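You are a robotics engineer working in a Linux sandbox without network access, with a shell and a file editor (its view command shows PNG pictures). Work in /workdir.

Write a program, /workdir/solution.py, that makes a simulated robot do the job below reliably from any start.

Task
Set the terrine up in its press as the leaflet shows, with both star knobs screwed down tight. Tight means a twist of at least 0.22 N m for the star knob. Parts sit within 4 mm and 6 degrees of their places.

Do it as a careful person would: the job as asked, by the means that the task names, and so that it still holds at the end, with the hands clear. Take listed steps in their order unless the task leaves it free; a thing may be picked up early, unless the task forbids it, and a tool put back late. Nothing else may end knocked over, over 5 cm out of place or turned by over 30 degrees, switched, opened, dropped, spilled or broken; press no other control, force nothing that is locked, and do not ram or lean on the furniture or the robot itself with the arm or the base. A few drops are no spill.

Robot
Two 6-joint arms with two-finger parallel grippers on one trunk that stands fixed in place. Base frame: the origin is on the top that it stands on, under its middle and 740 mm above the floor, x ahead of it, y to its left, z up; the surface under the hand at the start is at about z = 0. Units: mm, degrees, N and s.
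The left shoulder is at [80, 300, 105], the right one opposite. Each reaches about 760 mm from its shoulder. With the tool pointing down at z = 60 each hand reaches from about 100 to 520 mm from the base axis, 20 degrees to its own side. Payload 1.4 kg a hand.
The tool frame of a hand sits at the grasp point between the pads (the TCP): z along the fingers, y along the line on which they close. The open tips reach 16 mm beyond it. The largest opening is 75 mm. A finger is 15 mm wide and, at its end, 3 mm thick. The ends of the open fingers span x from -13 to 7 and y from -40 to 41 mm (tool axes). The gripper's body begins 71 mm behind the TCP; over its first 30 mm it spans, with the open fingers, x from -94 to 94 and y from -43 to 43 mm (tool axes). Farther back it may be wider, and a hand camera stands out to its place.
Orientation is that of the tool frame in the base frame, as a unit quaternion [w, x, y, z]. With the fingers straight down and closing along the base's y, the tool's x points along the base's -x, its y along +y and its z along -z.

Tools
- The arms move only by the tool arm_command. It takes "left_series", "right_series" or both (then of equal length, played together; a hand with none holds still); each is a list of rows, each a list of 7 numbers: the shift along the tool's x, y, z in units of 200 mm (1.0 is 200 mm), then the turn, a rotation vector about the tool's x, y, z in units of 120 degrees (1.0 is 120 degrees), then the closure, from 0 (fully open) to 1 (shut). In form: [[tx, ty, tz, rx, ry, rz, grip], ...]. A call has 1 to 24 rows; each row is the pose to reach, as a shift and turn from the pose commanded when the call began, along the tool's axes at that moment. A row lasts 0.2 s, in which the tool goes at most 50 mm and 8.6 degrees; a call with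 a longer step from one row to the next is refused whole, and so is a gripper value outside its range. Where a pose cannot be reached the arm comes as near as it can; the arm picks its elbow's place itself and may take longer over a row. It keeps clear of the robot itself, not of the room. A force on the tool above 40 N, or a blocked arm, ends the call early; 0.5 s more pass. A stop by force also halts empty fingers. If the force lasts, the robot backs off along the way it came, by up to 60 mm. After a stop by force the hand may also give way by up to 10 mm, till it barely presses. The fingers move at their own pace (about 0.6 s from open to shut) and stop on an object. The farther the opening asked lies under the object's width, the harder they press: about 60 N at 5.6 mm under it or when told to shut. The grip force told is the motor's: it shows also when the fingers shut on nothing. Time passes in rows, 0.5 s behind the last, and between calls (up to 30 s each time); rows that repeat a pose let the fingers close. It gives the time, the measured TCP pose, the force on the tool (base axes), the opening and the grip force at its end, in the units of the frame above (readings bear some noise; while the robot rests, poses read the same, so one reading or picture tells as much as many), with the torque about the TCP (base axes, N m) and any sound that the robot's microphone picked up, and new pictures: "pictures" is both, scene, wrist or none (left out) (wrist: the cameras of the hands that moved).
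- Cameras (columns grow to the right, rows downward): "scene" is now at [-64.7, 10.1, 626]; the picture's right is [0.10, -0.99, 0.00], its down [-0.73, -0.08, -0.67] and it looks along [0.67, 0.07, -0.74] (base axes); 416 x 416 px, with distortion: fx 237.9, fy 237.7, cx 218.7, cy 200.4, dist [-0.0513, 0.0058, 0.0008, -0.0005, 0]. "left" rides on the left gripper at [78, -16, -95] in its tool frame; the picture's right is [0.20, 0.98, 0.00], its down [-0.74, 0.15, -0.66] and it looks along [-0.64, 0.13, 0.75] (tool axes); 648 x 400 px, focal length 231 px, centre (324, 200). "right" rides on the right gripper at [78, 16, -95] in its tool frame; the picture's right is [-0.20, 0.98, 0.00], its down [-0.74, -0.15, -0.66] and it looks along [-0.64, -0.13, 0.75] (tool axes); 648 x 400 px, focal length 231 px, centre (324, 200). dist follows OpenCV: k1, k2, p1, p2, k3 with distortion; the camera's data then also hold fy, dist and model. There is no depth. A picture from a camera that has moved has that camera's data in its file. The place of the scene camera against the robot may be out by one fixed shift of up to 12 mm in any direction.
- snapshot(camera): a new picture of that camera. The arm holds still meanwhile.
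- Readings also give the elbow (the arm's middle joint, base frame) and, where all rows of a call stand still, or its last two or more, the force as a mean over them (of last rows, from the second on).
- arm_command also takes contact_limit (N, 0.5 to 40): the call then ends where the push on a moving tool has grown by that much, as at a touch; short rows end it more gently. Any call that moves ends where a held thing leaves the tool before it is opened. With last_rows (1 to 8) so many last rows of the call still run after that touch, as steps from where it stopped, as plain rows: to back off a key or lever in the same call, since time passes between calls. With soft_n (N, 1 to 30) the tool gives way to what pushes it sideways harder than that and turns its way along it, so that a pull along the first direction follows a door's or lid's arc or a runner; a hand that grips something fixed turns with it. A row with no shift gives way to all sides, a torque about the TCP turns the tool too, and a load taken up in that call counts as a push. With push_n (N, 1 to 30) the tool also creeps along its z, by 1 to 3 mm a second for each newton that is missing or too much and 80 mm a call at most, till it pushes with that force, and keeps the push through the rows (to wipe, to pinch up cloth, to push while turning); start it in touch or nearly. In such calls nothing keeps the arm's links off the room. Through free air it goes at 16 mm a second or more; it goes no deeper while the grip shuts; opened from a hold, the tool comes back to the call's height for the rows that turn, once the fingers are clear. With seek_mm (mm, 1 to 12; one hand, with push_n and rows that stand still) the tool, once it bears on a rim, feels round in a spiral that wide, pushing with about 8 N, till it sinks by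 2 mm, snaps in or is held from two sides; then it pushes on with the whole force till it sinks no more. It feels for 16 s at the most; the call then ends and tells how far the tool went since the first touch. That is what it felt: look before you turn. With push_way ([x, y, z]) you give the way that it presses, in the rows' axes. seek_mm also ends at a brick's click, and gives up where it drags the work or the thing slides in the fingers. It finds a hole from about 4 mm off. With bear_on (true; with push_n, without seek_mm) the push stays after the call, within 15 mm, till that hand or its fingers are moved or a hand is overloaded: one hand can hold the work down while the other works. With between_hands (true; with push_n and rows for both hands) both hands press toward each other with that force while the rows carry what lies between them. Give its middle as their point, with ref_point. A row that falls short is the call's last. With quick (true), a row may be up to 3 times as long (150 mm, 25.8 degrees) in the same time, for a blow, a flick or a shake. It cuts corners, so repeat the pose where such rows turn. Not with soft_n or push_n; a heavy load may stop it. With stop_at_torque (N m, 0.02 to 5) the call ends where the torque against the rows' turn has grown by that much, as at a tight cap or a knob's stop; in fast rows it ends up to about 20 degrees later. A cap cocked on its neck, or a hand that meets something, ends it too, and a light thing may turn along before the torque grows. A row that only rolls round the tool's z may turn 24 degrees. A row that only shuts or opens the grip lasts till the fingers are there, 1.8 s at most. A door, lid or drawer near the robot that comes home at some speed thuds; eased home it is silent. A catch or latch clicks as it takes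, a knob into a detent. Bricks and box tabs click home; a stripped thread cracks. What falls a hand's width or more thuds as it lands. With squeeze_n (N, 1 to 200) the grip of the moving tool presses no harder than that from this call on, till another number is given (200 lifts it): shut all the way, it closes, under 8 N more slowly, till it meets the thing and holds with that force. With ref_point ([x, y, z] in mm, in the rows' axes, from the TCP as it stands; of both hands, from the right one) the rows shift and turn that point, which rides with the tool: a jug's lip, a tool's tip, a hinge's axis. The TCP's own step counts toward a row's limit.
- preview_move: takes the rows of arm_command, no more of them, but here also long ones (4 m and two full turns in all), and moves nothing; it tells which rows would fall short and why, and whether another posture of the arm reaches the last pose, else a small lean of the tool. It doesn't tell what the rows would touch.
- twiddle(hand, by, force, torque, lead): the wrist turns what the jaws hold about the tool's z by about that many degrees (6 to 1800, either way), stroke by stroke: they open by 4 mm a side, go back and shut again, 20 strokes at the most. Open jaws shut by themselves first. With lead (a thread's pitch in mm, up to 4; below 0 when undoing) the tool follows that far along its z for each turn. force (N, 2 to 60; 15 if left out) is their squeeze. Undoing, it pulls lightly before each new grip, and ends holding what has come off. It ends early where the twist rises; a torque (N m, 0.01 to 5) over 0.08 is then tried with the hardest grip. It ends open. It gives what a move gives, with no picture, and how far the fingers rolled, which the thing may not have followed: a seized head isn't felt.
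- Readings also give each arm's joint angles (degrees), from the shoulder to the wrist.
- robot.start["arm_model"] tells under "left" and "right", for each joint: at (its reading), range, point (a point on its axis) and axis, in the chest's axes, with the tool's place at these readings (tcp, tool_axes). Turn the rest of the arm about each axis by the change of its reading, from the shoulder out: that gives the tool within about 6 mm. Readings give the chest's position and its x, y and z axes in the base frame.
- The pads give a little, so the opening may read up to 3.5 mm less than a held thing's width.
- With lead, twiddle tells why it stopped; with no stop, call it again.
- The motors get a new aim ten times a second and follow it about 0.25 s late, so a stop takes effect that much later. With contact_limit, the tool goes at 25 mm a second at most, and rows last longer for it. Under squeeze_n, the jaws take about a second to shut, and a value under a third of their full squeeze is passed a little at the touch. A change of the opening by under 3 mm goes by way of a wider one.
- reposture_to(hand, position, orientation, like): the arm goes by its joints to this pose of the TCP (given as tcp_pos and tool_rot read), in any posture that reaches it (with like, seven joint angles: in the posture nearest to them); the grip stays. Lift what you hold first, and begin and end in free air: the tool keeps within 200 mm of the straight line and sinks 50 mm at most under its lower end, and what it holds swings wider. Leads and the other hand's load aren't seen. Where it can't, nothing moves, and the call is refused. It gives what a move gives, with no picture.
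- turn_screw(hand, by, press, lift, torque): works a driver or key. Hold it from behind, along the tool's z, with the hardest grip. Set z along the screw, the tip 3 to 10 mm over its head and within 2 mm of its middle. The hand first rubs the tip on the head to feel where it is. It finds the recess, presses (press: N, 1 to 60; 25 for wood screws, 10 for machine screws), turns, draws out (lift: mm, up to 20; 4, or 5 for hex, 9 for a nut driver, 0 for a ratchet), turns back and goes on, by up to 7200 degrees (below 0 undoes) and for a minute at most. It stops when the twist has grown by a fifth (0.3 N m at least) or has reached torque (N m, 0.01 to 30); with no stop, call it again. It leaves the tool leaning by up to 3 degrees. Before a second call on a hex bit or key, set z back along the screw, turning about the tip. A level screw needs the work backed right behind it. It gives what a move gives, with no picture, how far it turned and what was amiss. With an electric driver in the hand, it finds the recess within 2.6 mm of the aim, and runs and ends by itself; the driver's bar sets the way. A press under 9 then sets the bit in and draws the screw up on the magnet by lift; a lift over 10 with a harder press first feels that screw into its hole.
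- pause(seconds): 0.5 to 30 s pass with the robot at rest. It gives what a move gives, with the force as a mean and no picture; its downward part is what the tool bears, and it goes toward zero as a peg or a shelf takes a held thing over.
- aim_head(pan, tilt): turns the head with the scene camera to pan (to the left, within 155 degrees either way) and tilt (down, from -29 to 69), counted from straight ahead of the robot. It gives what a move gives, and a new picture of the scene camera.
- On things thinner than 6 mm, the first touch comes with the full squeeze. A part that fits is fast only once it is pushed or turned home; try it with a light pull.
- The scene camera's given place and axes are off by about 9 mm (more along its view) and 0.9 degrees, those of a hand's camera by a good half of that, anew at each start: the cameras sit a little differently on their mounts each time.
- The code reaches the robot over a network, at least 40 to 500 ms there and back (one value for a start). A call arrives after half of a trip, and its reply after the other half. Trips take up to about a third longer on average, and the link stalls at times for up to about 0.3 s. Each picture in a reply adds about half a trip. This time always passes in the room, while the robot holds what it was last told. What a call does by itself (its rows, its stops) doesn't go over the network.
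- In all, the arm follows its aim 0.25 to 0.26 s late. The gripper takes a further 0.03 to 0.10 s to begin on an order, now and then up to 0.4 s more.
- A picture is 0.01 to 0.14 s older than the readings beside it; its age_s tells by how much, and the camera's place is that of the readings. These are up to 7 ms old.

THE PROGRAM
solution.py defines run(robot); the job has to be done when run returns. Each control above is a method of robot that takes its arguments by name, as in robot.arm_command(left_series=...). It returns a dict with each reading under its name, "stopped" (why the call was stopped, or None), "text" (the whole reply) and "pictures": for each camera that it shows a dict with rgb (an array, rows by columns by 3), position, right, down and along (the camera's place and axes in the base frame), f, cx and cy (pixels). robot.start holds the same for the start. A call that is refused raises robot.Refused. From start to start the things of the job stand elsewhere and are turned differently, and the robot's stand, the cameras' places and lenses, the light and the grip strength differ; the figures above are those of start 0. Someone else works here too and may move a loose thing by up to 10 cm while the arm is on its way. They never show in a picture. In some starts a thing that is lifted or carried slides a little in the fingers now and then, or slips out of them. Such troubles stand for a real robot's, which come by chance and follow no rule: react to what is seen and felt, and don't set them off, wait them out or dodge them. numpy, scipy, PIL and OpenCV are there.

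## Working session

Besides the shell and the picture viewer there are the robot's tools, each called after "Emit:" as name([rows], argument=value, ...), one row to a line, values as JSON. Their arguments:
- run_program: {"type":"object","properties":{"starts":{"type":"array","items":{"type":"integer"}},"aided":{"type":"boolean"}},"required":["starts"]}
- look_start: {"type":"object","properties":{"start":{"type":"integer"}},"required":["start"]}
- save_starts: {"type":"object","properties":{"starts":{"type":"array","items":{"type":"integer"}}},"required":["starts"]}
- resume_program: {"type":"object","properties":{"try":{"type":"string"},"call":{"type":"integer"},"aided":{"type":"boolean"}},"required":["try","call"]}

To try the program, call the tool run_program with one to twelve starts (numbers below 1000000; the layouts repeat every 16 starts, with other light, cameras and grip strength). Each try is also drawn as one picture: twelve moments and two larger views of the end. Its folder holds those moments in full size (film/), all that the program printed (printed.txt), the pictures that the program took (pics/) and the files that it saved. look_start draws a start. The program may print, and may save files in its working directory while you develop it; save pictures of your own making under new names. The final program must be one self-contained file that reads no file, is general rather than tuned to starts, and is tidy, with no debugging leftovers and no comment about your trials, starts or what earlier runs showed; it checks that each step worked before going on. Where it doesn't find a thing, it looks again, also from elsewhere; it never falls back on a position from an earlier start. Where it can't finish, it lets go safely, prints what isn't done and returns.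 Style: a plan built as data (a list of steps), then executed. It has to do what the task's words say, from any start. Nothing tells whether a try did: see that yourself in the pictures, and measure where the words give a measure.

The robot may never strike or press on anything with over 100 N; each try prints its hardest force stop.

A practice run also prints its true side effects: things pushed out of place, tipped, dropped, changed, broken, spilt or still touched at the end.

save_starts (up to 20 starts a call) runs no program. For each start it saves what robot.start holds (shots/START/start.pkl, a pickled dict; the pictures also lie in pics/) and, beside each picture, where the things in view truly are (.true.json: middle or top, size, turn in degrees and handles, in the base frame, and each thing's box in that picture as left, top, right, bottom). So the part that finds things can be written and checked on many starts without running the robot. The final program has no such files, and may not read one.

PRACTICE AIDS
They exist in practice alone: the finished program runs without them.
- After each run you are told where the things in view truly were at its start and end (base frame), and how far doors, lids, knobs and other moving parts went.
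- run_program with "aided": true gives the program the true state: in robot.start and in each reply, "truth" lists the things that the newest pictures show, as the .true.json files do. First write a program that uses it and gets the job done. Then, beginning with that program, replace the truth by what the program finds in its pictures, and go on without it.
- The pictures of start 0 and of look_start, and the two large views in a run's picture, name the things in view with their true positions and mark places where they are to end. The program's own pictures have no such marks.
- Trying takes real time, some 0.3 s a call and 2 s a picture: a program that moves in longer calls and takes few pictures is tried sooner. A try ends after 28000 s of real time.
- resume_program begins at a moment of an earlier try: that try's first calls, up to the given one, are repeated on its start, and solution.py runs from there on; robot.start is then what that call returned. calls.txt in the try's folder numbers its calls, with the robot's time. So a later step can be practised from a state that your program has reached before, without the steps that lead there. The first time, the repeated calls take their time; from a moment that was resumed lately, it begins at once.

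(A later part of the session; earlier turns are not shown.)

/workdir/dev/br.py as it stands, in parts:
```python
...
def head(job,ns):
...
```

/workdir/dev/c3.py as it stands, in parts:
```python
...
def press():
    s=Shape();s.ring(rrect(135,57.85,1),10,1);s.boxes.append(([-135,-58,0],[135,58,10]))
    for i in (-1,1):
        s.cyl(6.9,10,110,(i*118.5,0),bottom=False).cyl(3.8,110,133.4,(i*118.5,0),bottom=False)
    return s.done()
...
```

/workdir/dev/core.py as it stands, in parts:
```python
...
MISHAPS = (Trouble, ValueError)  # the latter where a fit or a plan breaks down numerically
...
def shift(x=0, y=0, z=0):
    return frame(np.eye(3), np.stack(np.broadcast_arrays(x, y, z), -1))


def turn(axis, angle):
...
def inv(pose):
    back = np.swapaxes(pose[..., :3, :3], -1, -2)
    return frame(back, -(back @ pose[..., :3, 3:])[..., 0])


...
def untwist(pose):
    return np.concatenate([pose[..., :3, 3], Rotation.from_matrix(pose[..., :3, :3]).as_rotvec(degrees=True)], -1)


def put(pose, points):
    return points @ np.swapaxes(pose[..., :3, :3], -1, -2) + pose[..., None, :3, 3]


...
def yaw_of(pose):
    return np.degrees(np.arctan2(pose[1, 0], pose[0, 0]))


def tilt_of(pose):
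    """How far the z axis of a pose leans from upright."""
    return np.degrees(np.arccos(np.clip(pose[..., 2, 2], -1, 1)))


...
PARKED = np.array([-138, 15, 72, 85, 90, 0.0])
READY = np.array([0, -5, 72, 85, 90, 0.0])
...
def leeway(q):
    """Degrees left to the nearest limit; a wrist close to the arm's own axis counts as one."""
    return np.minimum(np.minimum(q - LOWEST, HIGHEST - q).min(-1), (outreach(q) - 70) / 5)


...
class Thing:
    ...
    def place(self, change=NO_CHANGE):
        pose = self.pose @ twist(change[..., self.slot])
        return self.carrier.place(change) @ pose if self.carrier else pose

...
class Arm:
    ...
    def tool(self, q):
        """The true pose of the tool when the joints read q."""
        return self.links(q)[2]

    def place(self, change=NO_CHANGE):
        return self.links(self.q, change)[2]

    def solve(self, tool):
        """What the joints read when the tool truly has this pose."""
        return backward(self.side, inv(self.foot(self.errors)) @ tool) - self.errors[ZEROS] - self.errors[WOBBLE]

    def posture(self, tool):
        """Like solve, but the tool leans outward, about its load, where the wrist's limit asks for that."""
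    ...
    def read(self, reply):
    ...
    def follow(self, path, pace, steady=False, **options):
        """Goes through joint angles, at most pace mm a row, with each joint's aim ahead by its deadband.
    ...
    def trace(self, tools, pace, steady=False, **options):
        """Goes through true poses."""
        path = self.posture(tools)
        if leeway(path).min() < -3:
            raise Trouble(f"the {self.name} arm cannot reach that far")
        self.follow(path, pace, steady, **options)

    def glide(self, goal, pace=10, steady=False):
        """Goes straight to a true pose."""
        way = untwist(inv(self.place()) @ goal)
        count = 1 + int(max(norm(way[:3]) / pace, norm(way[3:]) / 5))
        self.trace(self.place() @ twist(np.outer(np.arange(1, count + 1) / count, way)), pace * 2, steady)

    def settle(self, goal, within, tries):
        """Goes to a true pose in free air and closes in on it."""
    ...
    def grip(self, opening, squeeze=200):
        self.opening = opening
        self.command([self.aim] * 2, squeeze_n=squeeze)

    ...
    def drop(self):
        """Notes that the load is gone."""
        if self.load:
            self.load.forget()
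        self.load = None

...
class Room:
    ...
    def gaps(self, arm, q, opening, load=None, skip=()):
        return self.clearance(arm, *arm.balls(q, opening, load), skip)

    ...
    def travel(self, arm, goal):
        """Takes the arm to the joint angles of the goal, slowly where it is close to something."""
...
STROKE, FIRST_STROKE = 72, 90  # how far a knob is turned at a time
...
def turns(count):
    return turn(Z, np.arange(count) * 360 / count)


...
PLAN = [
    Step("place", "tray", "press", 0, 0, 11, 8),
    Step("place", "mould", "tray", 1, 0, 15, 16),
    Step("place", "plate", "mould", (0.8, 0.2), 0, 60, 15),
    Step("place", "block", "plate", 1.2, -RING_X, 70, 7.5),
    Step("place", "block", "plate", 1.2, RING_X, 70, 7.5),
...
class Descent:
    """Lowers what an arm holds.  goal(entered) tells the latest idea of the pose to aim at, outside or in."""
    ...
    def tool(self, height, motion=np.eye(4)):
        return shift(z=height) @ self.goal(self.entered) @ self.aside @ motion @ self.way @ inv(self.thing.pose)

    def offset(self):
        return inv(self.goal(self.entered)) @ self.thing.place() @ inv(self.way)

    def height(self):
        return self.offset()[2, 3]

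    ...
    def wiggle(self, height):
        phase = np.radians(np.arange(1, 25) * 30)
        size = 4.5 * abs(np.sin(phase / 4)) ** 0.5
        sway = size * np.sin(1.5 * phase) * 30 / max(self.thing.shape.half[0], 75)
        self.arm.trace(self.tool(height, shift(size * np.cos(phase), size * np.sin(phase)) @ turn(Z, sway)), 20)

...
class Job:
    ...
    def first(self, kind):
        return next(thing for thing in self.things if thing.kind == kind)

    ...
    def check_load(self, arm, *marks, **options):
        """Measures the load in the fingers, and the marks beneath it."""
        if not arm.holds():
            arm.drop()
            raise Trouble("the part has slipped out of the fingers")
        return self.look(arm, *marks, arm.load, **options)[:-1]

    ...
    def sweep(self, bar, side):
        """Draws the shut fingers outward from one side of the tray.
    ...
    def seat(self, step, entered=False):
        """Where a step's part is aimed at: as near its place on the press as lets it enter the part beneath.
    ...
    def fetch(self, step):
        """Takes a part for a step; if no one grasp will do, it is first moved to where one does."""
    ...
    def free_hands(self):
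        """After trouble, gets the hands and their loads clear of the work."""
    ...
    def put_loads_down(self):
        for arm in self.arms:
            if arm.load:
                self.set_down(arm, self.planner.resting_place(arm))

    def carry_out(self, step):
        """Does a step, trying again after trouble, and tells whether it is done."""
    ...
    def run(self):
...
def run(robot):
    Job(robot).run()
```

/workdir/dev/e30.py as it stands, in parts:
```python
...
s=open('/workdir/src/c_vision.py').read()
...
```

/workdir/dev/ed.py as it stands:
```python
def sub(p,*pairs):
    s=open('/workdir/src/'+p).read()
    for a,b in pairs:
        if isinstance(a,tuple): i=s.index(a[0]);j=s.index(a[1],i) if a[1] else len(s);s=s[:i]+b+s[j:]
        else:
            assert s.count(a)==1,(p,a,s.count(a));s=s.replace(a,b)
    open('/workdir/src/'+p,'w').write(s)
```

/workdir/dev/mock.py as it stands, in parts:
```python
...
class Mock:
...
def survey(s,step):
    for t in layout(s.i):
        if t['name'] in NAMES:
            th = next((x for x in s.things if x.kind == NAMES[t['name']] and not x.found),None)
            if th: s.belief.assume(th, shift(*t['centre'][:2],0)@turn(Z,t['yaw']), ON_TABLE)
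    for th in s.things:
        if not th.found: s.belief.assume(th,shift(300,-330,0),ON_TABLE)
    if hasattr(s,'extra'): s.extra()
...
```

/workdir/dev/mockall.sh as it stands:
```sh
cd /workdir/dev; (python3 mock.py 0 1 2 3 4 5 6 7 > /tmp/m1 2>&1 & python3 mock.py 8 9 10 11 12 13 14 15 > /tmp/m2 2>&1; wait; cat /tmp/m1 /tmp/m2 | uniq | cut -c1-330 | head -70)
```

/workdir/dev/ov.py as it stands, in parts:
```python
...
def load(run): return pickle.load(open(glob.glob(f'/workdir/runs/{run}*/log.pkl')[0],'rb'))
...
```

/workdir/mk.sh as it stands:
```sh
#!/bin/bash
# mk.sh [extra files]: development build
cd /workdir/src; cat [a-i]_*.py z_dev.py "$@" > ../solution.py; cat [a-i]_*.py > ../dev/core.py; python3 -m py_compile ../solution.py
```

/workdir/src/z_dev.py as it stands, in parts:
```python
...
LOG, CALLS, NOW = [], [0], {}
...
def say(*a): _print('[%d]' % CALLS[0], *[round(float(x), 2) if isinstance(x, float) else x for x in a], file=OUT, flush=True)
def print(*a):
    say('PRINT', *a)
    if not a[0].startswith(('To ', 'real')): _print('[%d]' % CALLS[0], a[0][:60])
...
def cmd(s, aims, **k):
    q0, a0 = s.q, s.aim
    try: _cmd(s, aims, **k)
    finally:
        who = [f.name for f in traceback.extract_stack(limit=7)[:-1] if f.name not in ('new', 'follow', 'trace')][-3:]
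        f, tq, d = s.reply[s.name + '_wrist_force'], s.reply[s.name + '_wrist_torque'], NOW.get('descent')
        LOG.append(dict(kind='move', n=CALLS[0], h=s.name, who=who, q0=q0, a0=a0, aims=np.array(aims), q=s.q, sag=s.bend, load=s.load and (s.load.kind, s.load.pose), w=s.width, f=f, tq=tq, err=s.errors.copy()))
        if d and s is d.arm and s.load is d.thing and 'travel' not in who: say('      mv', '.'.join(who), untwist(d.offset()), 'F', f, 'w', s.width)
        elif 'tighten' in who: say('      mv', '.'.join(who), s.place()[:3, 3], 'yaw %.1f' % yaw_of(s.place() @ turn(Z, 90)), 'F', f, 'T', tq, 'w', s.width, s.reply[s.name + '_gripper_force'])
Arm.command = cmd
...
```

```bash
cd /workdir; cat src/g_planner.py; cat src/f_room.py
```

```text
# ---------------------------------------------------------------- choosing how to take a part

# A grip: the point (x, y) between the pads, the height of the finger tips, the direction of the tool,
# the width of what is gripped, the opening to come with, and how much less it is liked than the best one.
Grip = namedtuple("Grip", "x y height yaw width opening cost")
# A part: its weight in N, how far it may lean when carried, how many turns leave it the same, its grips,
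# how far the tool may be tilted, how far the fingers may be rolled against its sides when they take it,
# and the share of its edges that a good view from near shows.
Part = namedtuple("Part", "weight lean turns grips tilt rolls match")
PARTS = {
    "tray": Part(1.0, 15, 2, [Grip(x, s * 41.25, 5.5, 0, 2.5, 28, abs(x) / 4) for s in ENDS for x in (0, -20, 20)],
                 48, (0, -5, 5), 0.57),
    "mould": Part(4.6, 10, 2, [Grip(x, 0, 28, 0, 56, 75, abs(x) / 2) for x in (0, -12, 12, -24, 24)],
                  48, (0, -6, 6, -12, 12, -18, 18, -24, 24, -30, 30), 0.62),
    "plate": Part(0.8, 20, 2, [Grip(x, 0, 14, 0, 14, 44, abs(x) / 3) for x in (0, -7, 7)]
                  + [Grip(0, 0, 20, 90, 36, 52, 10)], 48, (0, -6, 6, -12, 12), 0.53),
    "block": Part(0.2, 15, 24, [Grip(x, 0, 14, 0, 25, 56, 2 * abs(x)) for x in (0, -5, 5)], 78, (0,), 0.68),
    "bar": Part(2.4, 12, 2, [Grip(0, 0, 1, 0, 28, 46, 0)], 36, (0, -4, 4, -8, 8, -12, 12), 0.6),
    "knob": Part(0.2, 15, 5, [Grip(2, 0, 7, yaw, 40, 68, 0) for yaw in (90, 270)], 42, (0,), 0.5),
}
STROKE, FIRST_STROKE = 72, 90  # how far a knob is turned at a time
ROLLED = (0, 15, 49, 90, 100, 180)  # the tilts at which a round part is let go: it comes to rest without a fall
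TILT_COST = 0.6  # of each degree that is then left to turn it upright
RAKE_START, RAKE_TOP = 48.5, 46  # where the finger tips come down, beside the tray, to sweep a side of the press
Grasps = namedtuple("Grasps", "grips reaches holds costs")
Choice = namedtuple("Choice", "cost arm grip reach hold")
NO_CHOICE = Choice(np.inf, None, None, None, None)


def turns(count):
    return turn(Z, np.arange(count) * 360 / count)


def backed(tool, far):
    """The tool drawn back along its fingers and up."""
    return shift(z=0.45 * far) @ tool @ shift(z=-0.65 * far)


def grasps(kind):
    """For each way to take a part: its grip, the tool's pose on it before and after lifting, and a cost."""
    part, found = PARTS[kind], []
    for grip, roll, tilt in product(part.grips, part.rolls, range(-part.tilt, part.tilt + 1, 6)):
        hold = turn(Z, grip.yaw) @ turn(Y, -tilt) @ DOWN
        pad = put(hold, np.array([(-3.0, 0, 4)]))[0]
        hold[:3, 3] = grip.x - pad[0], grip.y - pad[1], grip.height - put(hold, FINGER_TIP)[:, 2].min()
        pivot = shift(grip.x, grip.y, grip.height + 4) @ turn(Z, grip.yaw)
        reach = pivot @ turn(X, roll) @ inv(pivot) @ hold
        reach[2, 3] += max(0, 1 + grip.opening / 2 * abs(np.sin(np.radians(roll))) - grip.height)
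        balls = hand_balls(1, grip.opening)
        if (SHAPES[kind].distance(put(reach, balls[:, :3])) - balls[:, 3]).min() > FINE:
            flat_view = max(0, 1 - (hold @ lens(1))[2, 3] / 90)
            found.append((grip, reach, hold, grip.cost + (tilt / 17) ** 2 + 1.8 * abs(roll) + 25 * flat_view))
    grips, *rest = zip(*found)
    return Grasps(grips, *map(np.array, rest))


class Planner:
    """Picks arms, grasps and places to stand."""

    def __init__(self, room, arms):
        self.room, self.arms, self.whim = room, arms, 0.0
        self.grasps = {kind: grasps(kind) for kind in PARTS}

    def viewpoints(self, arm, centre, count):
        """Postures, far apart, from which the hand's camera sees a point above the fingers."""
        draw = RANDOM.uniform((-180, -55, -30, -0.4, -0.55, 220), (180, 20, 30, 0.4, -0.3, 360), (4000, 6)).T
        tools = turn(Z, draw[0]) @ turn(Y, draw[1]) @ turn(X, draw[2]) @ DOWN
        rays = np.c_[draw[3], draw[4], np.ones(4000)]
        rays *= (draw[5] / norm(rays, axis=1))[:, None]
        tools[:, :3, 3] = centre - put(tools @ arm.lens(), rays[:, None])[:, 0]
        q = arm.solve(tools)
        q = q[(leeway(q) > 6) & (tools[:, 2, 3] > 110) & (abs(q[:, 0]) < 100) & (q[:, 1] > -35)][:300]
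        q = q[self.room.gaps(arm, q, WIDEST) >= 40] if len(q) else q
        if not len(q):
            return []
        chosen = [q[norm(q - arm.q, axis=1).argmin()]]
        while len(chosen) < count:
            apart = np.min([norm((q - other) * (1, 1.5, 1.5, 1.5, 1.5, 0.4), axis=1) for other in chosen], 0)
            chosen.append(q[np.argsort(apart)[int(0.9 * len(q))]])
        return chosen

    def best_ways(self, arm, thing, ways, stages, openings, slack=0):
        """For each grasp: its least cost and the turn of the part that gives it.

        Each stage of the move holds tool poses, by grasp and turn, and their give.
        """
        poses, give = zip(*stages)
        tools, openings = np.stack(poses, 2), np.array(openings)
        cost = np.empty(tools.shape[:2])
        for opening in set(openings):
            some = openings == opening
            cost[some] = self.room.rate(arm, tools[some], opening, [thing], give, slack)
        cost += RANDOM.uniform(0, self.whim, cost.shape)
        return cost.min(1), ways[cost.argmin(1)]

    def taking(self, arm, thing, grips, reaches):
        ways = turns(thing.part.turns)
        tools = thing.place() @ ways @ reaches[:, None]
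        stages = [(tools, 0), (shift(z=25) @ tools, 7), (backed(tools, 65), 18)]
        return self.best_ways(arm, thing, ways, stages, [grip.opening for grip in grips])

    def giving(self, arm, thing, pose, entry, grips, holds, slack=0):
        screwed = thing.kind == "knob" and entry > 0
        ways = turns(40 if screwed else thing.part.turns)
        tools = [pose @ turn(Z, -angle) @ ways @ holds[:, None] for angle in range(0, 1 + screwed * FIRST_STROKE, 45)]
        stages = [(tool, 0) for tool in tools] + [(backed(tools[-1], 40), 18)]
        stages.append((shift(z=entry + 14) @ tools[0], 12 if thing.kind == "bar" else 5))
        return self.best_ways(arm, thing, ways, stages, [min(grip.width + 14, WIDEST) for grip in grips], slack)

    def choose(self, thing, goal, entry):
        """The best way to carry a thing to a goal in one go."""
        (grips, reaches, holds, costs), best = self.grasps[thing.kind], NO_CHOICE
        for arm in self.arms:
            taking, ways = self.taking(arm, thing, grips, reaches)
            able = np.flatnonzero(np.isfinite(taking))
            if len(able):
                total = (costs + taking)[able] + 3 * arm.parked
                total += self.giving(arm, thing, goal, entry, [grips[i] for i in able], holds[able])[0]
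                i = able[total.argmin()]
                if total.min() < best.cost:
                    best = Choice(total.min(), arm, grips[i], ways[i] @ reaches[i], ways[i] @ holds[i])
        return best

    def turning(self, knob):
        """The best way to work a knob that is on its stud."""
        (grips, reaches, _, costs), ways, best = self.grasps[knob.kind], turns(knob.part.turns), NO_CHOICE
        tools = [knob.place() @ turn(Z, -share * STROKE) @ ways @ reaches[:, None] for share in (0, 0.5, 1)]
        stages = [(tool, 0) for tool in tools] + [(backed(tools[0], 40), 18)]
        for arm in self.arms:
            cost, way = self.best_ways(arm, knob, ways, stages, [56] * len(grips))
            cost += costs + 8 * arm.parked
            i = cost.argmin()
            if cost[i] < best.cost:
                best = Choice(cost[i], arm, grips[i], way[i] @ reaches[i], None)
        return best

    def rolling(self, knob):
        """The best way to take a fallen knob: across its star, and from as near its top as the table allows."""
        spins, tilts = np.array(list(product(range(0, 72, 9), range(-180, 180, 6)))).T
        holds = shift(z=15) @ turn(Z, spins) @ turn(Y, tilts) @ DOWN @ shift(1, 0, -10)
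        grip, best = knob.part.grips[0], NO_CHOICE
        for arm in self.arms:
            cost, ways = self.taking(arm, knob, [grip] * len(holds), holds)
            cost += TILT_COST * abs(tilts) + 40 * abs((knob.place() @ ways @ holds)[:, 2, 1]) + 3 * arm.parked
            i = cost.argmin()
            if cost[i] < best.cost:
                best = Choice(cost[i], arm, grip, ways[i] @ holds[i], ways[i] @ holds[i])
        return best

    def raking(self, side, skip):
        """The best arm to sweep one side of the press with, the tool's pose at its tips, and the stroke's length."""
        ways = np.array([shift(x) @ turn(X, -lean) @ turn(Z, yaw) @ turn(Y, tilt) @ DOWN @ shift(-2, 0, -16)
                         for x, lean, yaw, tilt in product((0, -25, 25), (15, 22, 30), (0, 180), range(-20, 21, 10))])
        options = []
        for arm, far in product(self.arms, (80, 100, 125)):
            path = side @ shift(0, (RAKE_START, RAKE_START, 70, far), (RAKE_TOP, 14, 5, 5))
            costs = self.room.rate(arm, path @ ways[:, None], 0, skip, np.zeros(4)) - far / 4 + 3 * arm.parked
            options.append((costs.min(), arm, ways[costs.argmin()], far))
        cost, arm, way, far = min(options, key=lambda option: option[0])
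        return arm if np.isfinite(cost) else None, way, far

    def free_spots(self, thing):
        """Poses on the table at which a thing would stand clear of everything else."""
        x, y, yaw = np.meshgrid(np.arange(150, 500, 30), np.arange(-480, 500, 30), np.arange(0, 360, 15))
        spots = shift(x.ravel(), y.ravel()) @ turn(Z, yaw.ravel())
        balls = thing.shape.balls()
        points = put(spots, balls[:, :3])
        gaps = np.min([self.room.clearance(arm, points, balls[:, 3], [thing], table=False) for arm in self.arms], 0)
        return RANDOM.permutation(spots[gaps > 18])[:500]

    def spot_costs(self, arm, thing, spots, grips, holds, costs):
        """For each spot: the least cost of having the thing there in one of the best of these grasps."""
        total = np.full(len(spots), np.inf)
        for i in np.argsort(costs)[:10]:
            if np.isfinite(costs[i]):
                tools = spots[:, None] @ turns(min(thing.part.turns, 8)) @ holds[i]
                stages = np.stack([tools, backed(tools, 65)], 2)
                cost = self.room.rate(arm, stages, grips[i].opening, [thing], (0, 18))
                total = np.minimum(total, costs[i] + cost.min(1))
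        return total + norm(spots[:, :2, 3] - thing.place()[:2, 3], axis=1) / 200

    def relay(self, thing, goal, entry):
        """A spot on the table to which one grasp takes a thing, and from which another takes it to its goal."""
        (grips, reaches, holds, costs), spots = self.grasps[thing.kind], self.free_spots(thing)
        there = onward = np.full(len(spots), np.inf)
        for arm in self.arms:
            taking = costs + self.taking(arm, thing, grips, reaches)[0]
            giving = costs + self.giving(arm, thing, goal, entry, grips, holds)[0]
            there = np.minimum(there, self.spot_costs(arm, thing, spots, grips, holds, taking))
            onward = np.minimum(onward, self.spot_costs(arm, thing, spots, grips, holds, giving))
        return min(zip(there + onward, spots), key=lambda pair: pair[0], default=(np.inf, None))

    def resting_place(self, arm):
        """A pose on the table for what an arm holds, as nearly upright as the grasp allows."""
        thing, hold = arm.load, inv(arm.load.pose)
        spots = self.free_spots(thing)
        if thing.part.turns > 2:
            level = turn(Z, -np.degrees(np.arctan2(-hold[1, 2], -hold[0, 2])))
            spots = np.vstack([spots @ thing.shape.lying(-tilt) @ level for tilt in ROLLED])
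        costs = self.spot_costs(arm, thing, shift(z=arm.overhang()) @ spots, [arm.grasp.grip], [hold], [0])
        if not np.isfinite(costs).any():
            raise Trouble(f"there is no room to put the {thing.kind} down")
        return spots[(costs + TILT_COST * tilt_of(spots)).argmin()]


# ---------------------------------------------------------------- keeping clear

FREE = 45.0  # a clearance that is as good as any
CELL = 4.0
MAP = np.stack(np.meshgrid(np.arange(-60, 800, CELL), np.arange(-800, 800, CELL), 0, indexing="ij"), -1)[:, :, 0]
CLUTTER_HEIGHT = 100.0  # how tall unknown things are taken to be
POLE = Shape([prism(48, 48, 48, 0, 25), prism(30, 30, 30, 0, 560)], [(circle(1), 0, DARK, FAR)])
ARM_FOOT = Shape([prism(38, 100, 10, 0, 6), prism(50, 50, 50, 0, 150)], [(circle(1), 0, DARK, FAR)])
ARM_POST = Shape([prism(75, 75, 75, 0, 460)], [(circle(1), 0, DARK, FAR)])


class Room:
    """The obstacles, and ways between them."""

    def __init__(self, things):
        self.things, self.clutter = things, np.full(MAP.shape[:2], 200.0)

    def note_clutter(self, taken):
        """Takes in on which cells of the map something unknown stands."""
        self.clutter = CELL * (ndimage.distance_transform_edt(~taken) - ndimage.distance_transform_edt(taken))

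    def clutter_gaps(self, points, radii):
        """The gaps to the unknown things.  Their height is a guess, so they are shunned but never bar the way."""
        cells = np.clip(((points - MAP[0, 0])[..., :2] / CELL).round().astype(int), 0, np.array(MAP.shape[:2]) - 1)
        beside = self.clutter[cells[..., 0], cells[..., 1]] + points[..., 2] / 6
        gaps = np.maximum(beside, points[..., 2] - CLUTTER_HEIGHT) - radii
        return np.maximum(gaps, np.clip(6.5 + gaps / 15, 3.5, 7))

    def clearance(self, arm, points, radii, skip=(), table=True):
        """The least gap between a set of balls and the room, for each set."""
        flat = points.reshape(-1, 3)
        gaps = np.minimum(flat[:, 2] if table else np.inf, np.full(len(flat), 200.0))
        solids = [(thing.shape, thing.place()) for thing in self.things
                  if (thing.found or thing.kind == "press") and not thing.held and thing not in skip]
        solids += [(POLE, np.eye(4)), (ARM_FOOT, shift(60, 300 * arm.side)), (ARM_POST, shift(50, -310 * arm.side))]
        for shape, pose in solids:
            local = put(inv(pose), flat)
            near = (abs(local - (0, 0, shape.height / 2)) < np.r_[shape.half, shape.height / 2] + 80).all(1)
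            gaps[near] = np.minimum(gaps[near], shape.distance(local[near]))
        gaps = np.minimum(gaps.reshape(points.shape[:-1]) - radii, self.clutter_gaps(points, radii))
        return np.minimum(gaps.min(-1), FREE)

    def gaps(self, arm, q, opening, load=None, skip=()):
        return self.clearance(arm, *arm.balls(q, opening, load), skip)

    def rate(self, arm, tools, opening, skip, give, slack=0):
        """The cost of each row of tool poses: infinite out of reach or in collision, high close to either.

        give tells for each pose of a row by how much it may ask for more than the wrist's limit.
        Postures at which the arm has once fallen short are shunned.
        """
        q = arm.solve(tools)
        room = np.minimum(leeway(q - np.outer(give, np.eye(6)[3])), foot_leeway(q)).min(-1) + slack
        cost, able = np.full(room.shape, np.inf), room > 2.5
        if able.any():
            gap = self.gaps(arm, q[able], opening, skip=skip).min(-1) + slack
            cost[able] = np.where(gap > 3, 60 / np.maximum(gap, 3) + 40 / room[able], np.inf)
        for barred in arm.barred:
            cost += 30 * (abs(q - barred).max(-1) < 15).any(-1)
        return cost + 0.5 * np.maximum(q[..., 3].max(-1) - HIGHEST[3], 0)

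    def leg_costs(self, arm, starts, goals, floor):
        """The cost of going straight, by the joints, from each start to its goal."""
        starts, goals = np.broadcast_arrays(starts, goals)
        sweep = (abs(goals - starts) * (8, 8, 6, 4, 3, 2.5)).max(-1)
        q = np.linspace(starts, goals, 3 + int(sweep.max() / 18))
        points, radii = arm.balls(q, max(arm.width, arm.opening), arm.load)
        gaps = self.clearance(arm, points, radii)
        pain = 1 + 25 * (1 - gaps / FREE) ** 3
        if arm.load:
            pain += np.minimum(tilt_of(arm.tool(q) @ arm.load.pose) / arm.load.part.lean, 4) ** 2
        steps = norm(np.diff(points, axis=0), axis=-1).max(-1)
        cost = ((pain[1:] + pain[:-1]) / 2 * steps).sum(0)
        return np.where((gaps.min(0) < floor) | (leeway(q[1:-1]).min(0) < -2), np.inf, cost)

    def way_points(self, arm, q, spread, floor):
        """Postures above or inward of q that can be reached straight from it, with the cost of that."""
        count = 30
        raised = shift(*(RANDOM.normal(size=(2, count)) * 25 * spread), RANDOM.uniform(15, 130, count)) @ arm.tool(q)
        bends = RANDOM.uniform((-8, -35, -20, -22, -8, -15), (8, 3, 20, 8, 8, 15), (count, 6)) * spread
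        bends[:, 3] -= bends[:, 1] + bends[:, 2]
        posts = np.vstack([arm.solve(raised), q + bends, np.r_[q[0], READY[1:5], q[5]]])
        posts = np.vstack([q, posts[leeway(posts) > 1]])
        costs = self.leg_costs(arm, q, posts, floor)
        merit = costs + 25 * (FREE - self.gaps(arm, posts, max(arm.width, arm.opening), arm.load))
        merit -= 2 * np.minimum(arm.tool(posts)[:, 2, 3], 230) * RANDOM.uniform(0, 3, len(posts))
        best = np.r_[0, 1 + np.argsort(merit[1:])[:6]]
        return posts[best], costs[best]

    def travel(self, arm, goal):
        """Takes the arm to the joint angles of the goal, slowly where it is close to something."""
        opening, corners = max(arm.width, arm.opening), None
        floor = min(6, self.gaps(arm, np.array([arm.q, goal]), opening, arm.load).min() - 1.5)
        for spread in (1, 1, 1.5, 1.5, 2, 2, 2.5, 2.5):
            (outs, out_costs), (ins, in_costs) = (self.way_points(arm, q, spread, floor) for q in (arm.q, goal))
            costs = out_costs[:, None] + self.leg_costs(arm, outs[:, None], ins, floor) + in_costs
            if np.isfinite(costs.min()):
                i, j = np.unravel_index(costs.argmin(), costs.shape)
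                corners = [arm.q, outs[i], ins[j], goal]
                break
        if corners is None:
            raise Trouble(f"no free way for the {arm.name} arm")
        fine = np.vstack([np.linspace(a, b, 2 + int(abs(b - a).max() * 3)) for a, b in zip(corners, corners[1:])])
        points, radii = arm.balls(fine, opening, arm.load)
        gaps = ndimage.minimum_filter1d(self.clearance(arm, points, radii), 15)
        pace = np.clip(gaps * 0.9, 8, 30 if arm.load else 40)
        rows = np.r_[0, np.cumsum(norm(np.diff(points, axis=0), axis=-1).max(-1) / pace[1:])]
        marks = np.searchsorted(rows, np.linspace(0, rows[-1], 2 + int(rows[-1]))[1:-1])
        arm.follow(np.vstack([fine[marks], goal]), 44)
```

```bash
cd /workdir; grep -n "press\"\|\"bar\"\|\"tray\"" src/b_parts.py | head; sed -n '/^def press/,/^def /p' src/b_parts.py | head -40; grep -n -A8 '"press":' src/b_parts.py | head -30; grep -n -A3 '"bar":' src/b_parts.py; ls runs | tail -13; grep -i "bridge" runs/028*125*/*.txt | head
```

```text
116:    "press": Shape(
123:    "tray": Shape(
142:    "bar": Shape(
116:    "press": Shape(
117-        [prism(135, 58, 1, 0, 10)]
118-        + [prism(r, r, r, low, high, s * STUD_X) for s in ENDS for r, low, high in ((7, 10, 110), (4, 110, STUD_TOP))],
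119-        [(outline(135, 57.75, 1), 10, METAL, ALWAYS)]
120-        + [(circle(r, s * STUD_X), z, METAL, FAR) for s in ENDS for r, z in ((7, 110.2), (3.8, STUD_TOP))],
121-        [rod(r, r, r, low, high, METAL, s * STUD_X)
122-         for s in ENDS for r, low, high in ((7, 10, 110), (3.8, 110, STUD_TOP))]),
123-    "tray": Shape(
124-        [prism(95, 42.5, 8, 0, 3)] + walls(92, 42.5, 2.5, 20)[:2] + walls(95, 39.5, 2.5, 20)[2:],
142:    "bar": Shape(
143-        [prism(133, 14, 5, 0, 12)],
144-        [(outline(133, 14, 5), 11.9, METAL, ALWAYS)]
145-        + [(circle(4.25, s * STUD_X)[::-1], 11.7, METAL, ALWAYS) for s in ENDS]),
027_start119
028_start108
028_start111
028_start120
028_start121
028_start122
028_start123
028_start124
028_start125
028_start126
028_start127
028_start128
028_start129
```

```bash
cd /workdir; cat > src/y_stress4.txt <<'EOF'


# ---- stress: knob pulls are logged; the bar is dropped beside the tray and swept
NATURAL = (230.2, 196.8, 233.3, 191.6)
def true(job, word):
    return [(np.round(put(inv(job.press.place()), np.array([t['centre']]))[0]), t['tilt'], round(t['yaw'] - yaw_of(job.press.place()))) for t in job.head.robot.truth or [] if word in t['name']]
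def bites_logged(self):
    arm = self.arm
    arm.glide(self.tool(2), 3)
    self.tried, arm.push = self.offset(), 2
    self.wiggle(0)
    arm.trace(self.tool(-1, turn(Z, np.linspace(0, -FIRST_STROKE, 16)[1:])), 30)
    low, arm.push, rises = self.height(), None, []
    z0 = None
    for pull in (6, 9, 12):
        arm.glide(self.tool(low + pull, turn(Z, -FIRST_STROKE)), 3)
        rises.append(round(self.height() - low, 1))
    say('BITE low %.1f' % low, rises, 'tried', untwist(self.tried))
    return False
def toss(s, arm, rng):
    thing = arm.load; sign = rng.choice((-1, 1))
    for k in range(6000):
        if k == 3000: sign = -sign
        pose = s.press.place() @ shift(rng.normal() * 12, sign * rng.uniform(59, 69), rng.uniform(45, 70 + k % 3000 / 50)) @ turn(Z, 180 * rng.integers(2) + rng.normal() * 2)
        pose = pose @ inv(s.press.place()) @ s.press.place()
        roll = turn(X, rng.uniform(-35, 35)); pose = pose @ roll
        if (inv(s.press.place()) @ pose)[1, 2] * sign < 0.15: continue
        q = arm.solve(pose @ inv(thing.pose))
        if leeway(q).min() > 3 and s.room.gaps(arm, q, 50, thing) > 5: break
    else: return say('STRESS none')
    s.room.travel(arm, q); say('STRESS drop', (inv(s.press.place()) @ pose)[:3, 3], 'tilt', tilt_of(pose))
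    arm.drop(); arm.grip(50)
def stress(s):
    rng = np.random.default_rng(int(s.arms[0].q.sum() * 1e4) % 99991)
    for arm in s.arms:
        arm.follow([np.r_[arm.q[0], READY[1:]], PARKED], 44)
    for step in PLAN[:2]:
        if not s.carry_out(step): return
    step = PLAN[5]
    try:
        arm = s.fetch(step); toss(s, arm, rng)
    except MISHAPS as e: say('STRESS trouble', e)
    bar = s.first('bar')
    try:
        s.free_hands(); s.finder.troubled.add('bar'); s.survey(step); say('TRUE before', true(s, 'bridge'), bar.known, bar.known and (inv(s.press.place()) @ bar.place())[:3, 3])
        for side in turns(2):
            say('SWEEP', side[0, 0]); s.sweep(bar, side); say('SWEPT')
        s.survey(step); say('TRUE after', true(s, 'bridge'), true(s, 'tray'), bar.known, bar.known and (inv(s.press.place()) @ bar.place())[:3, 3])
    except MISHAPS as e: say('STRESS trouble', e)
    def take_only(job, step):
        arm = job.fetch(step); thing = arm.load; say('STRESS got the bar'); job.put_loads_down(); return thing
    Job.place = take_only
    global TRIES
    TRIES = 5
    if not s.carry_out(step): say('STRESS bar failed')
    def knob_only(job, step):
        arm = job.fetch(step); knob = arm.load
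        marks = [job.press]
        def test(descent):
            NOW['count'] = NOW.get('count', 0) + 1
            r = bites_logged(descent)
            return r
        descent = Descent(job.planner, arm, lambda entered: job.seat(step, entered), step.entry)
        job.room.travel(arm, arm.posture(descent.tool(step.entry + 14)))
        job.check_load(arm, *marks)
        for attempt in range(4):
            arm.settle(descent.tool(step.entry + 7), 1.5, 2)
            job.check_load(arm, *marks)
            arm.settle(descent.tool(step.entry + 4), 0.7, 5)
            bites_logged(descent)
            arm.push = 1
            arm.trace(descent.tool(1, turn(Z, np.linspace(-FIRST_STROKE, 0, 16)[1:])), 30)
            low, arm.push = descent.height(), None
            arm.glide(shift(z=step.entry + 7 - descent.height()) @ arm.place(), 4)
            say('UNDONE rise %.1f' % (descent.height() - low))
            if descent.height() - low < 4: break
        raise SystemExit('enough')
    Job.fasten = knob_only
    if CALLS[0] < 330: s.carry_out(PLAN[6])
_insert = Job.insert
def insert(s, arm, step, test):
    try: _insert(s, arm, step, test)
    finally:
        if step.kind == 'knob':
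            NOW['knobs'] = NOW.get('knobs', 0) + 1
    if step.kind == 'knob': raise SystemExit('enough')
Job.insert = insert
_run = Job.run
def job_run(s):
    f = s.head.robot.start['pictures']['scene']['f']
    try: (_run if min(abs(f - n) for n in NATURAL) < 0.08 else stress)(s)
    except SystemExit as e: say('EXIT', e)
Job.run = job_run
EOF
cat > /tmp/e.py <<'EOF'
import sys; sys.path.insert(0,'/workdir/dev')
from ed import sub
sub('z_dev.py',("elif 'tighten' in who:","elif 'sweep' in who: say('      mv', '.'.join(who), put(inv(NOW['job'].press.place()) @ s.place(), np.array([[-2., 0, 16]]))[0], 'F', f, 'w', s.width)\n        elif 'tighten' in who:"))
EOF
python3 /tmp/e.py; ./mk.sh y_stress4.txt; cat dev/mockall.sh; sed -n 1,200p dev/mock.py | head -120; for r in 108 123 126 129; do python3 -c "
import json,glob
f=sorted(glob.glob('/workdir/runs/028_start$r/pics/*scene.json'))[0]; print(json.load(open(f)).get('f'))"; done; grep -n "mv " runs/025_start*/say.txt | tail -1 | cut -c1-100
```

```text
cd /workdir/dev; (python3 mock.py 0 1 2 3 4 5 6 7 > /tmp/m1 2>&1 & python3 mock.py 8 9 10 11 12 13 14 15 > /tmp/m2 2>&1; wait; cat /tmp/m1 /tmp/m2 | uniq | cut -c1-330 | head -70)
import os;os.environ['OPENBLAS_NUM_THREADS']='1'
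import core,pickle,time,sys,json,glob,traceback
from core import *
np.set_printoptions(precision=1, suppress=True, linewidth=200)
NAMES = {'terrine press': 'press', 'drip tray': 'tray', 'terrine mould': 'mould', 'pressing plate': 'plate', 'bridge bar': 'bar', 'pusher block': 'block', 'star knob': 'knob'}
class Mock:
    class Refused(Exception): pass
    def __init__(s,i):
        s.start=pickle.load(open(f'/workdir/shots/{i}/start.pkl','rb'));s.o=dict(s.start);s.calls=s.rows=s.turns=0
        s.M={h:frame(Rotation.from_quat(np.roll(s.o[h+'_tool_rot'],-1)).as_matrix(),s.o[h+'_tcp_pos']) for h in SIDES}
    def arm_command(s,**k):
        s.calls+=1
        for h in SIDES:
            if h+'_series' in k:
                R=np.array(k[h+'_series']);s.rows+=len(R);P=s.M[h]@twist(R[:,:6]*np.repeat([200,120],3));d=untwist(inv(np.concatenate([s.M[h][None],P[:-1]]))@P)
                if norm(d[:,:3],axis=1).max()>50 or norm(d[:,3:],axis=1).max()>8.6: raise s.Refused('step')
                s.M[h]=P[-1];arm=[a for a in s.job.arms if a.name==h][0]
                q=arm.q
                for qq in backward(SIDES[h],P): qq=qq-arm.sag(qq);q=np.clip(q,qq-deadband(qq),qq+deadband(qq))
                M=forward(SIDES[h],q);s.o[h+'_tcp_pos']=M[:3,3];s.o[h+'_tool_rot']=np.roll(Rotation.from_matrix(M[:3,:3]).as_quat(),1);s.o[h+'_joint angles']=np.insert(q,2,0)
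                w=75*(1-R[-1,6]);s.o[h+'_gripper_width']=w if w>0 else arm.grasp.grip.width-0.5
                s.turns+=k.get('squeeze_n',200)<50;s.o[h+'_wrist_torque']=[0,0,0.6*(s.turns%4==3)]
        return dict(s.o,stopped=None,text='')
    def aim_head(s,**k): return s.start
    def reposture_to(s,**k): return dict(s.o,stopped=None,text='')
def layout(i):
    th={}
    for f in glob.glob(f'/workdir/shots/{i}/pics/*.true.json'):
        for t in json.load(open(f))['things']: th[(t['name'],tuple(t['centre']))]=t
    return list(th.values())
def survey(s,step):
    for t in layout(s.i):
        if t['name'] in NAMES:
            th = next((x for x in s.things if x.kind == NAMES[t['name']] and not x.found),None)
            if th: s.belief.assume(th, shift(*t['centre'][:2],0)@turn(Z,t['yaw']), ON_TABLE)
    for th in s.things:
        if not th.found: s.belief.assume(th,shift(300,-330,0),ON_TABLE)
    if hasattr(s,'extra'): s.extra()
Job.calibrate=lambda s,arm:s.calibrated.add(arm);Job.survey=survey;Job.look=lambda s,arm,*t,**k:[setattr(x,"support",1) or True for x in t];Arm.see_fingers=lambda s:0
_b=Descent.bites;Descent.bites=lambda s:_b(s) or True
Job.sits_well=lambda s,th,step:(setattr(th,'pose',shift(step.x,0,step.height)@turn(Z,180*round(yaw_of(th.pose)/180))),True)[1]
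_s=Descent.sinks;Descent.sinks=lambda s:_s(s) or True
def wrap(cls, name, after):
    old = getattr(cls, name)
    def new(s, *a, **k):
        r = old(s, *a, **k); after(s, r, *a, **k); return r
    setattr(cls, name, new)
def tilt(c): return round(np.degrees(np.arccos(-c.reach[2,2])))
wrap(Job,'take',lambda s,r,th,c: print(th.kind,c.arm.name[0],'%.0f/%d'%(c.cost,tilt(c)),end=' | '))
wrap(Planner,'turning',lambda s,c,th: print('turn',c.arm and c.arm.name[0],'%.0f/%d'%(c.cost,c.arm and tilt(c)),end=' | '))
wrap(Planner,'relay',lambda s,r,*a: print('relay %.0f'%r[0],end=' '))
if __name__=='__main__':
  for i in map(int,sys.argv[1:]):
    r=Mock(i);j=r.job=Job(r);j.i=i;t=time.time()
    try: j.run()
    except Exception: print(traceback.format_exc()[-700:])
    print('== start',i,'calls',r.calls,'rows',r.rows,'cpu %.0f'%(time.time()-t),flush=True)
191.6
230.2
196.8
233.3
runs/025_start207/say.txt:371:[337]       mv tighten.withdraw.glide [378.  -52.1 185.2] yaw 125.8 F 
```

```bash
cd /workdir/dev; cat > ms.py <<'EOF'
from mock import *
import core
NOW={};CALLS=[0]
def say(*a): print(*a)
g=core.__dict__; g.update(say=say,NOW=NOW,CALLS=CALLS)
exec(open('/workdir/src/y_stress4.txt').read(),g)
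for i in map(int,sys.argv[1:]):
    r=Mock(i);r.truth=[];j=r.job=Job(r);j.i=i;t=time.time()
    try: j.run()
    except Exception: print(traceback.format_exc()[-900:])
    print('== start',i,'calls',r.calls,'rows',r.rows,'cpu %.0f'%(time.time()-t),flush=True)
EOF
(../py ms.py 13 > /tmp/a 2>&1 & ../py ms.py 2 > /tmp/b 2>&1; wait); cut -c1-250 /tmp/a /tmp/b
```

```text
tray r 14/12 | relay 28 mould l 18/36 | mould r 12/0 | bar r 17/12 | STRESS drop [-5.2 62.4 47.4] tilt 9.302879052560492
TRUE before [] True [ -15.4 -133.     0. ]
SWEEP 1.0
SWEPT
SWEEP -1.0
SWEPT
TRUE after [] [] True [ -15.4 -133.     0. ]
bar r 17/12 | STRESS got the bar
knob r 14/18 | BITE low -0.9 [np.float64(6.2), np.float64(9.2), np.float64(12.2)] tried [ 0.   0.   2.2 -0.1  0.  -0. ]
UNDONE rise 10.0
BITE low -0.9 [np.float64(6.2), np.float64(9.2), np.float64(12.2)] tried [-0.  -0.   2.2 -0.1  0.   0. ]
UNDONE rise 10.0
BITE low -0.9 [np.float64(6.2), np.float64(9.2), np.float64(12.2)] tried [-0.  -0.   2.2 -0.1  0.   0. ]
UNDONE rise 10.0
BITE low -0.9 [np.float64(6.2), np.float64(9.2), np.float64(12.2)] tried [-0.  -0.   2.2 -0.1  0.   0. ]
UNDONE rise 10.0
EXIT enough
== start 13 calls 164 rows 1425 cpu 10
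tray l 14/12 | mould l 10/0 | bar l 19/12 | STRESS drop [-14.1 -63.6  58.2] tilt 17.031366610823838
TRUE before [] True [ -43.  -197.5    0. ]
SWEEP 1.0
SWEPT
SWEEP -1.0
SWEPT
TRUE after [] [] True [ -43.  -197.5    0. ]
bar l 19/12 | STRESS got the bar
knob l 13/18 | BITE low -1.1 [np.float64(5.4), np.float64(9.0), np.float64(12.7)] tried [ 0.  -0.   2.  -0.1  0.  -0. ]
UNDONE rise 10.0
BITE low -1.1 [np.float64(5.4), np.float64(9.0), np.float64(12.7)] tried [-0. -0.  2. -0.  0. -0.]
UNDONE rise 10.0
BITE low -1.1 [np.float64(5.4), np.float64(9.0), np.float64(12.7)] tried [-0. -0.  2. -0.  0. -0.]
UNDONE rise 10.0
BITE low -1.1 [np.float64(5.4), np.float64(9.0), np.float64(12.7)] tried [-0. -0.  2. -0.  0. -0.]
UNDONE rise 10.0
EXIT enough
== start 2 calls 145 rows 1212 cpu 7
```

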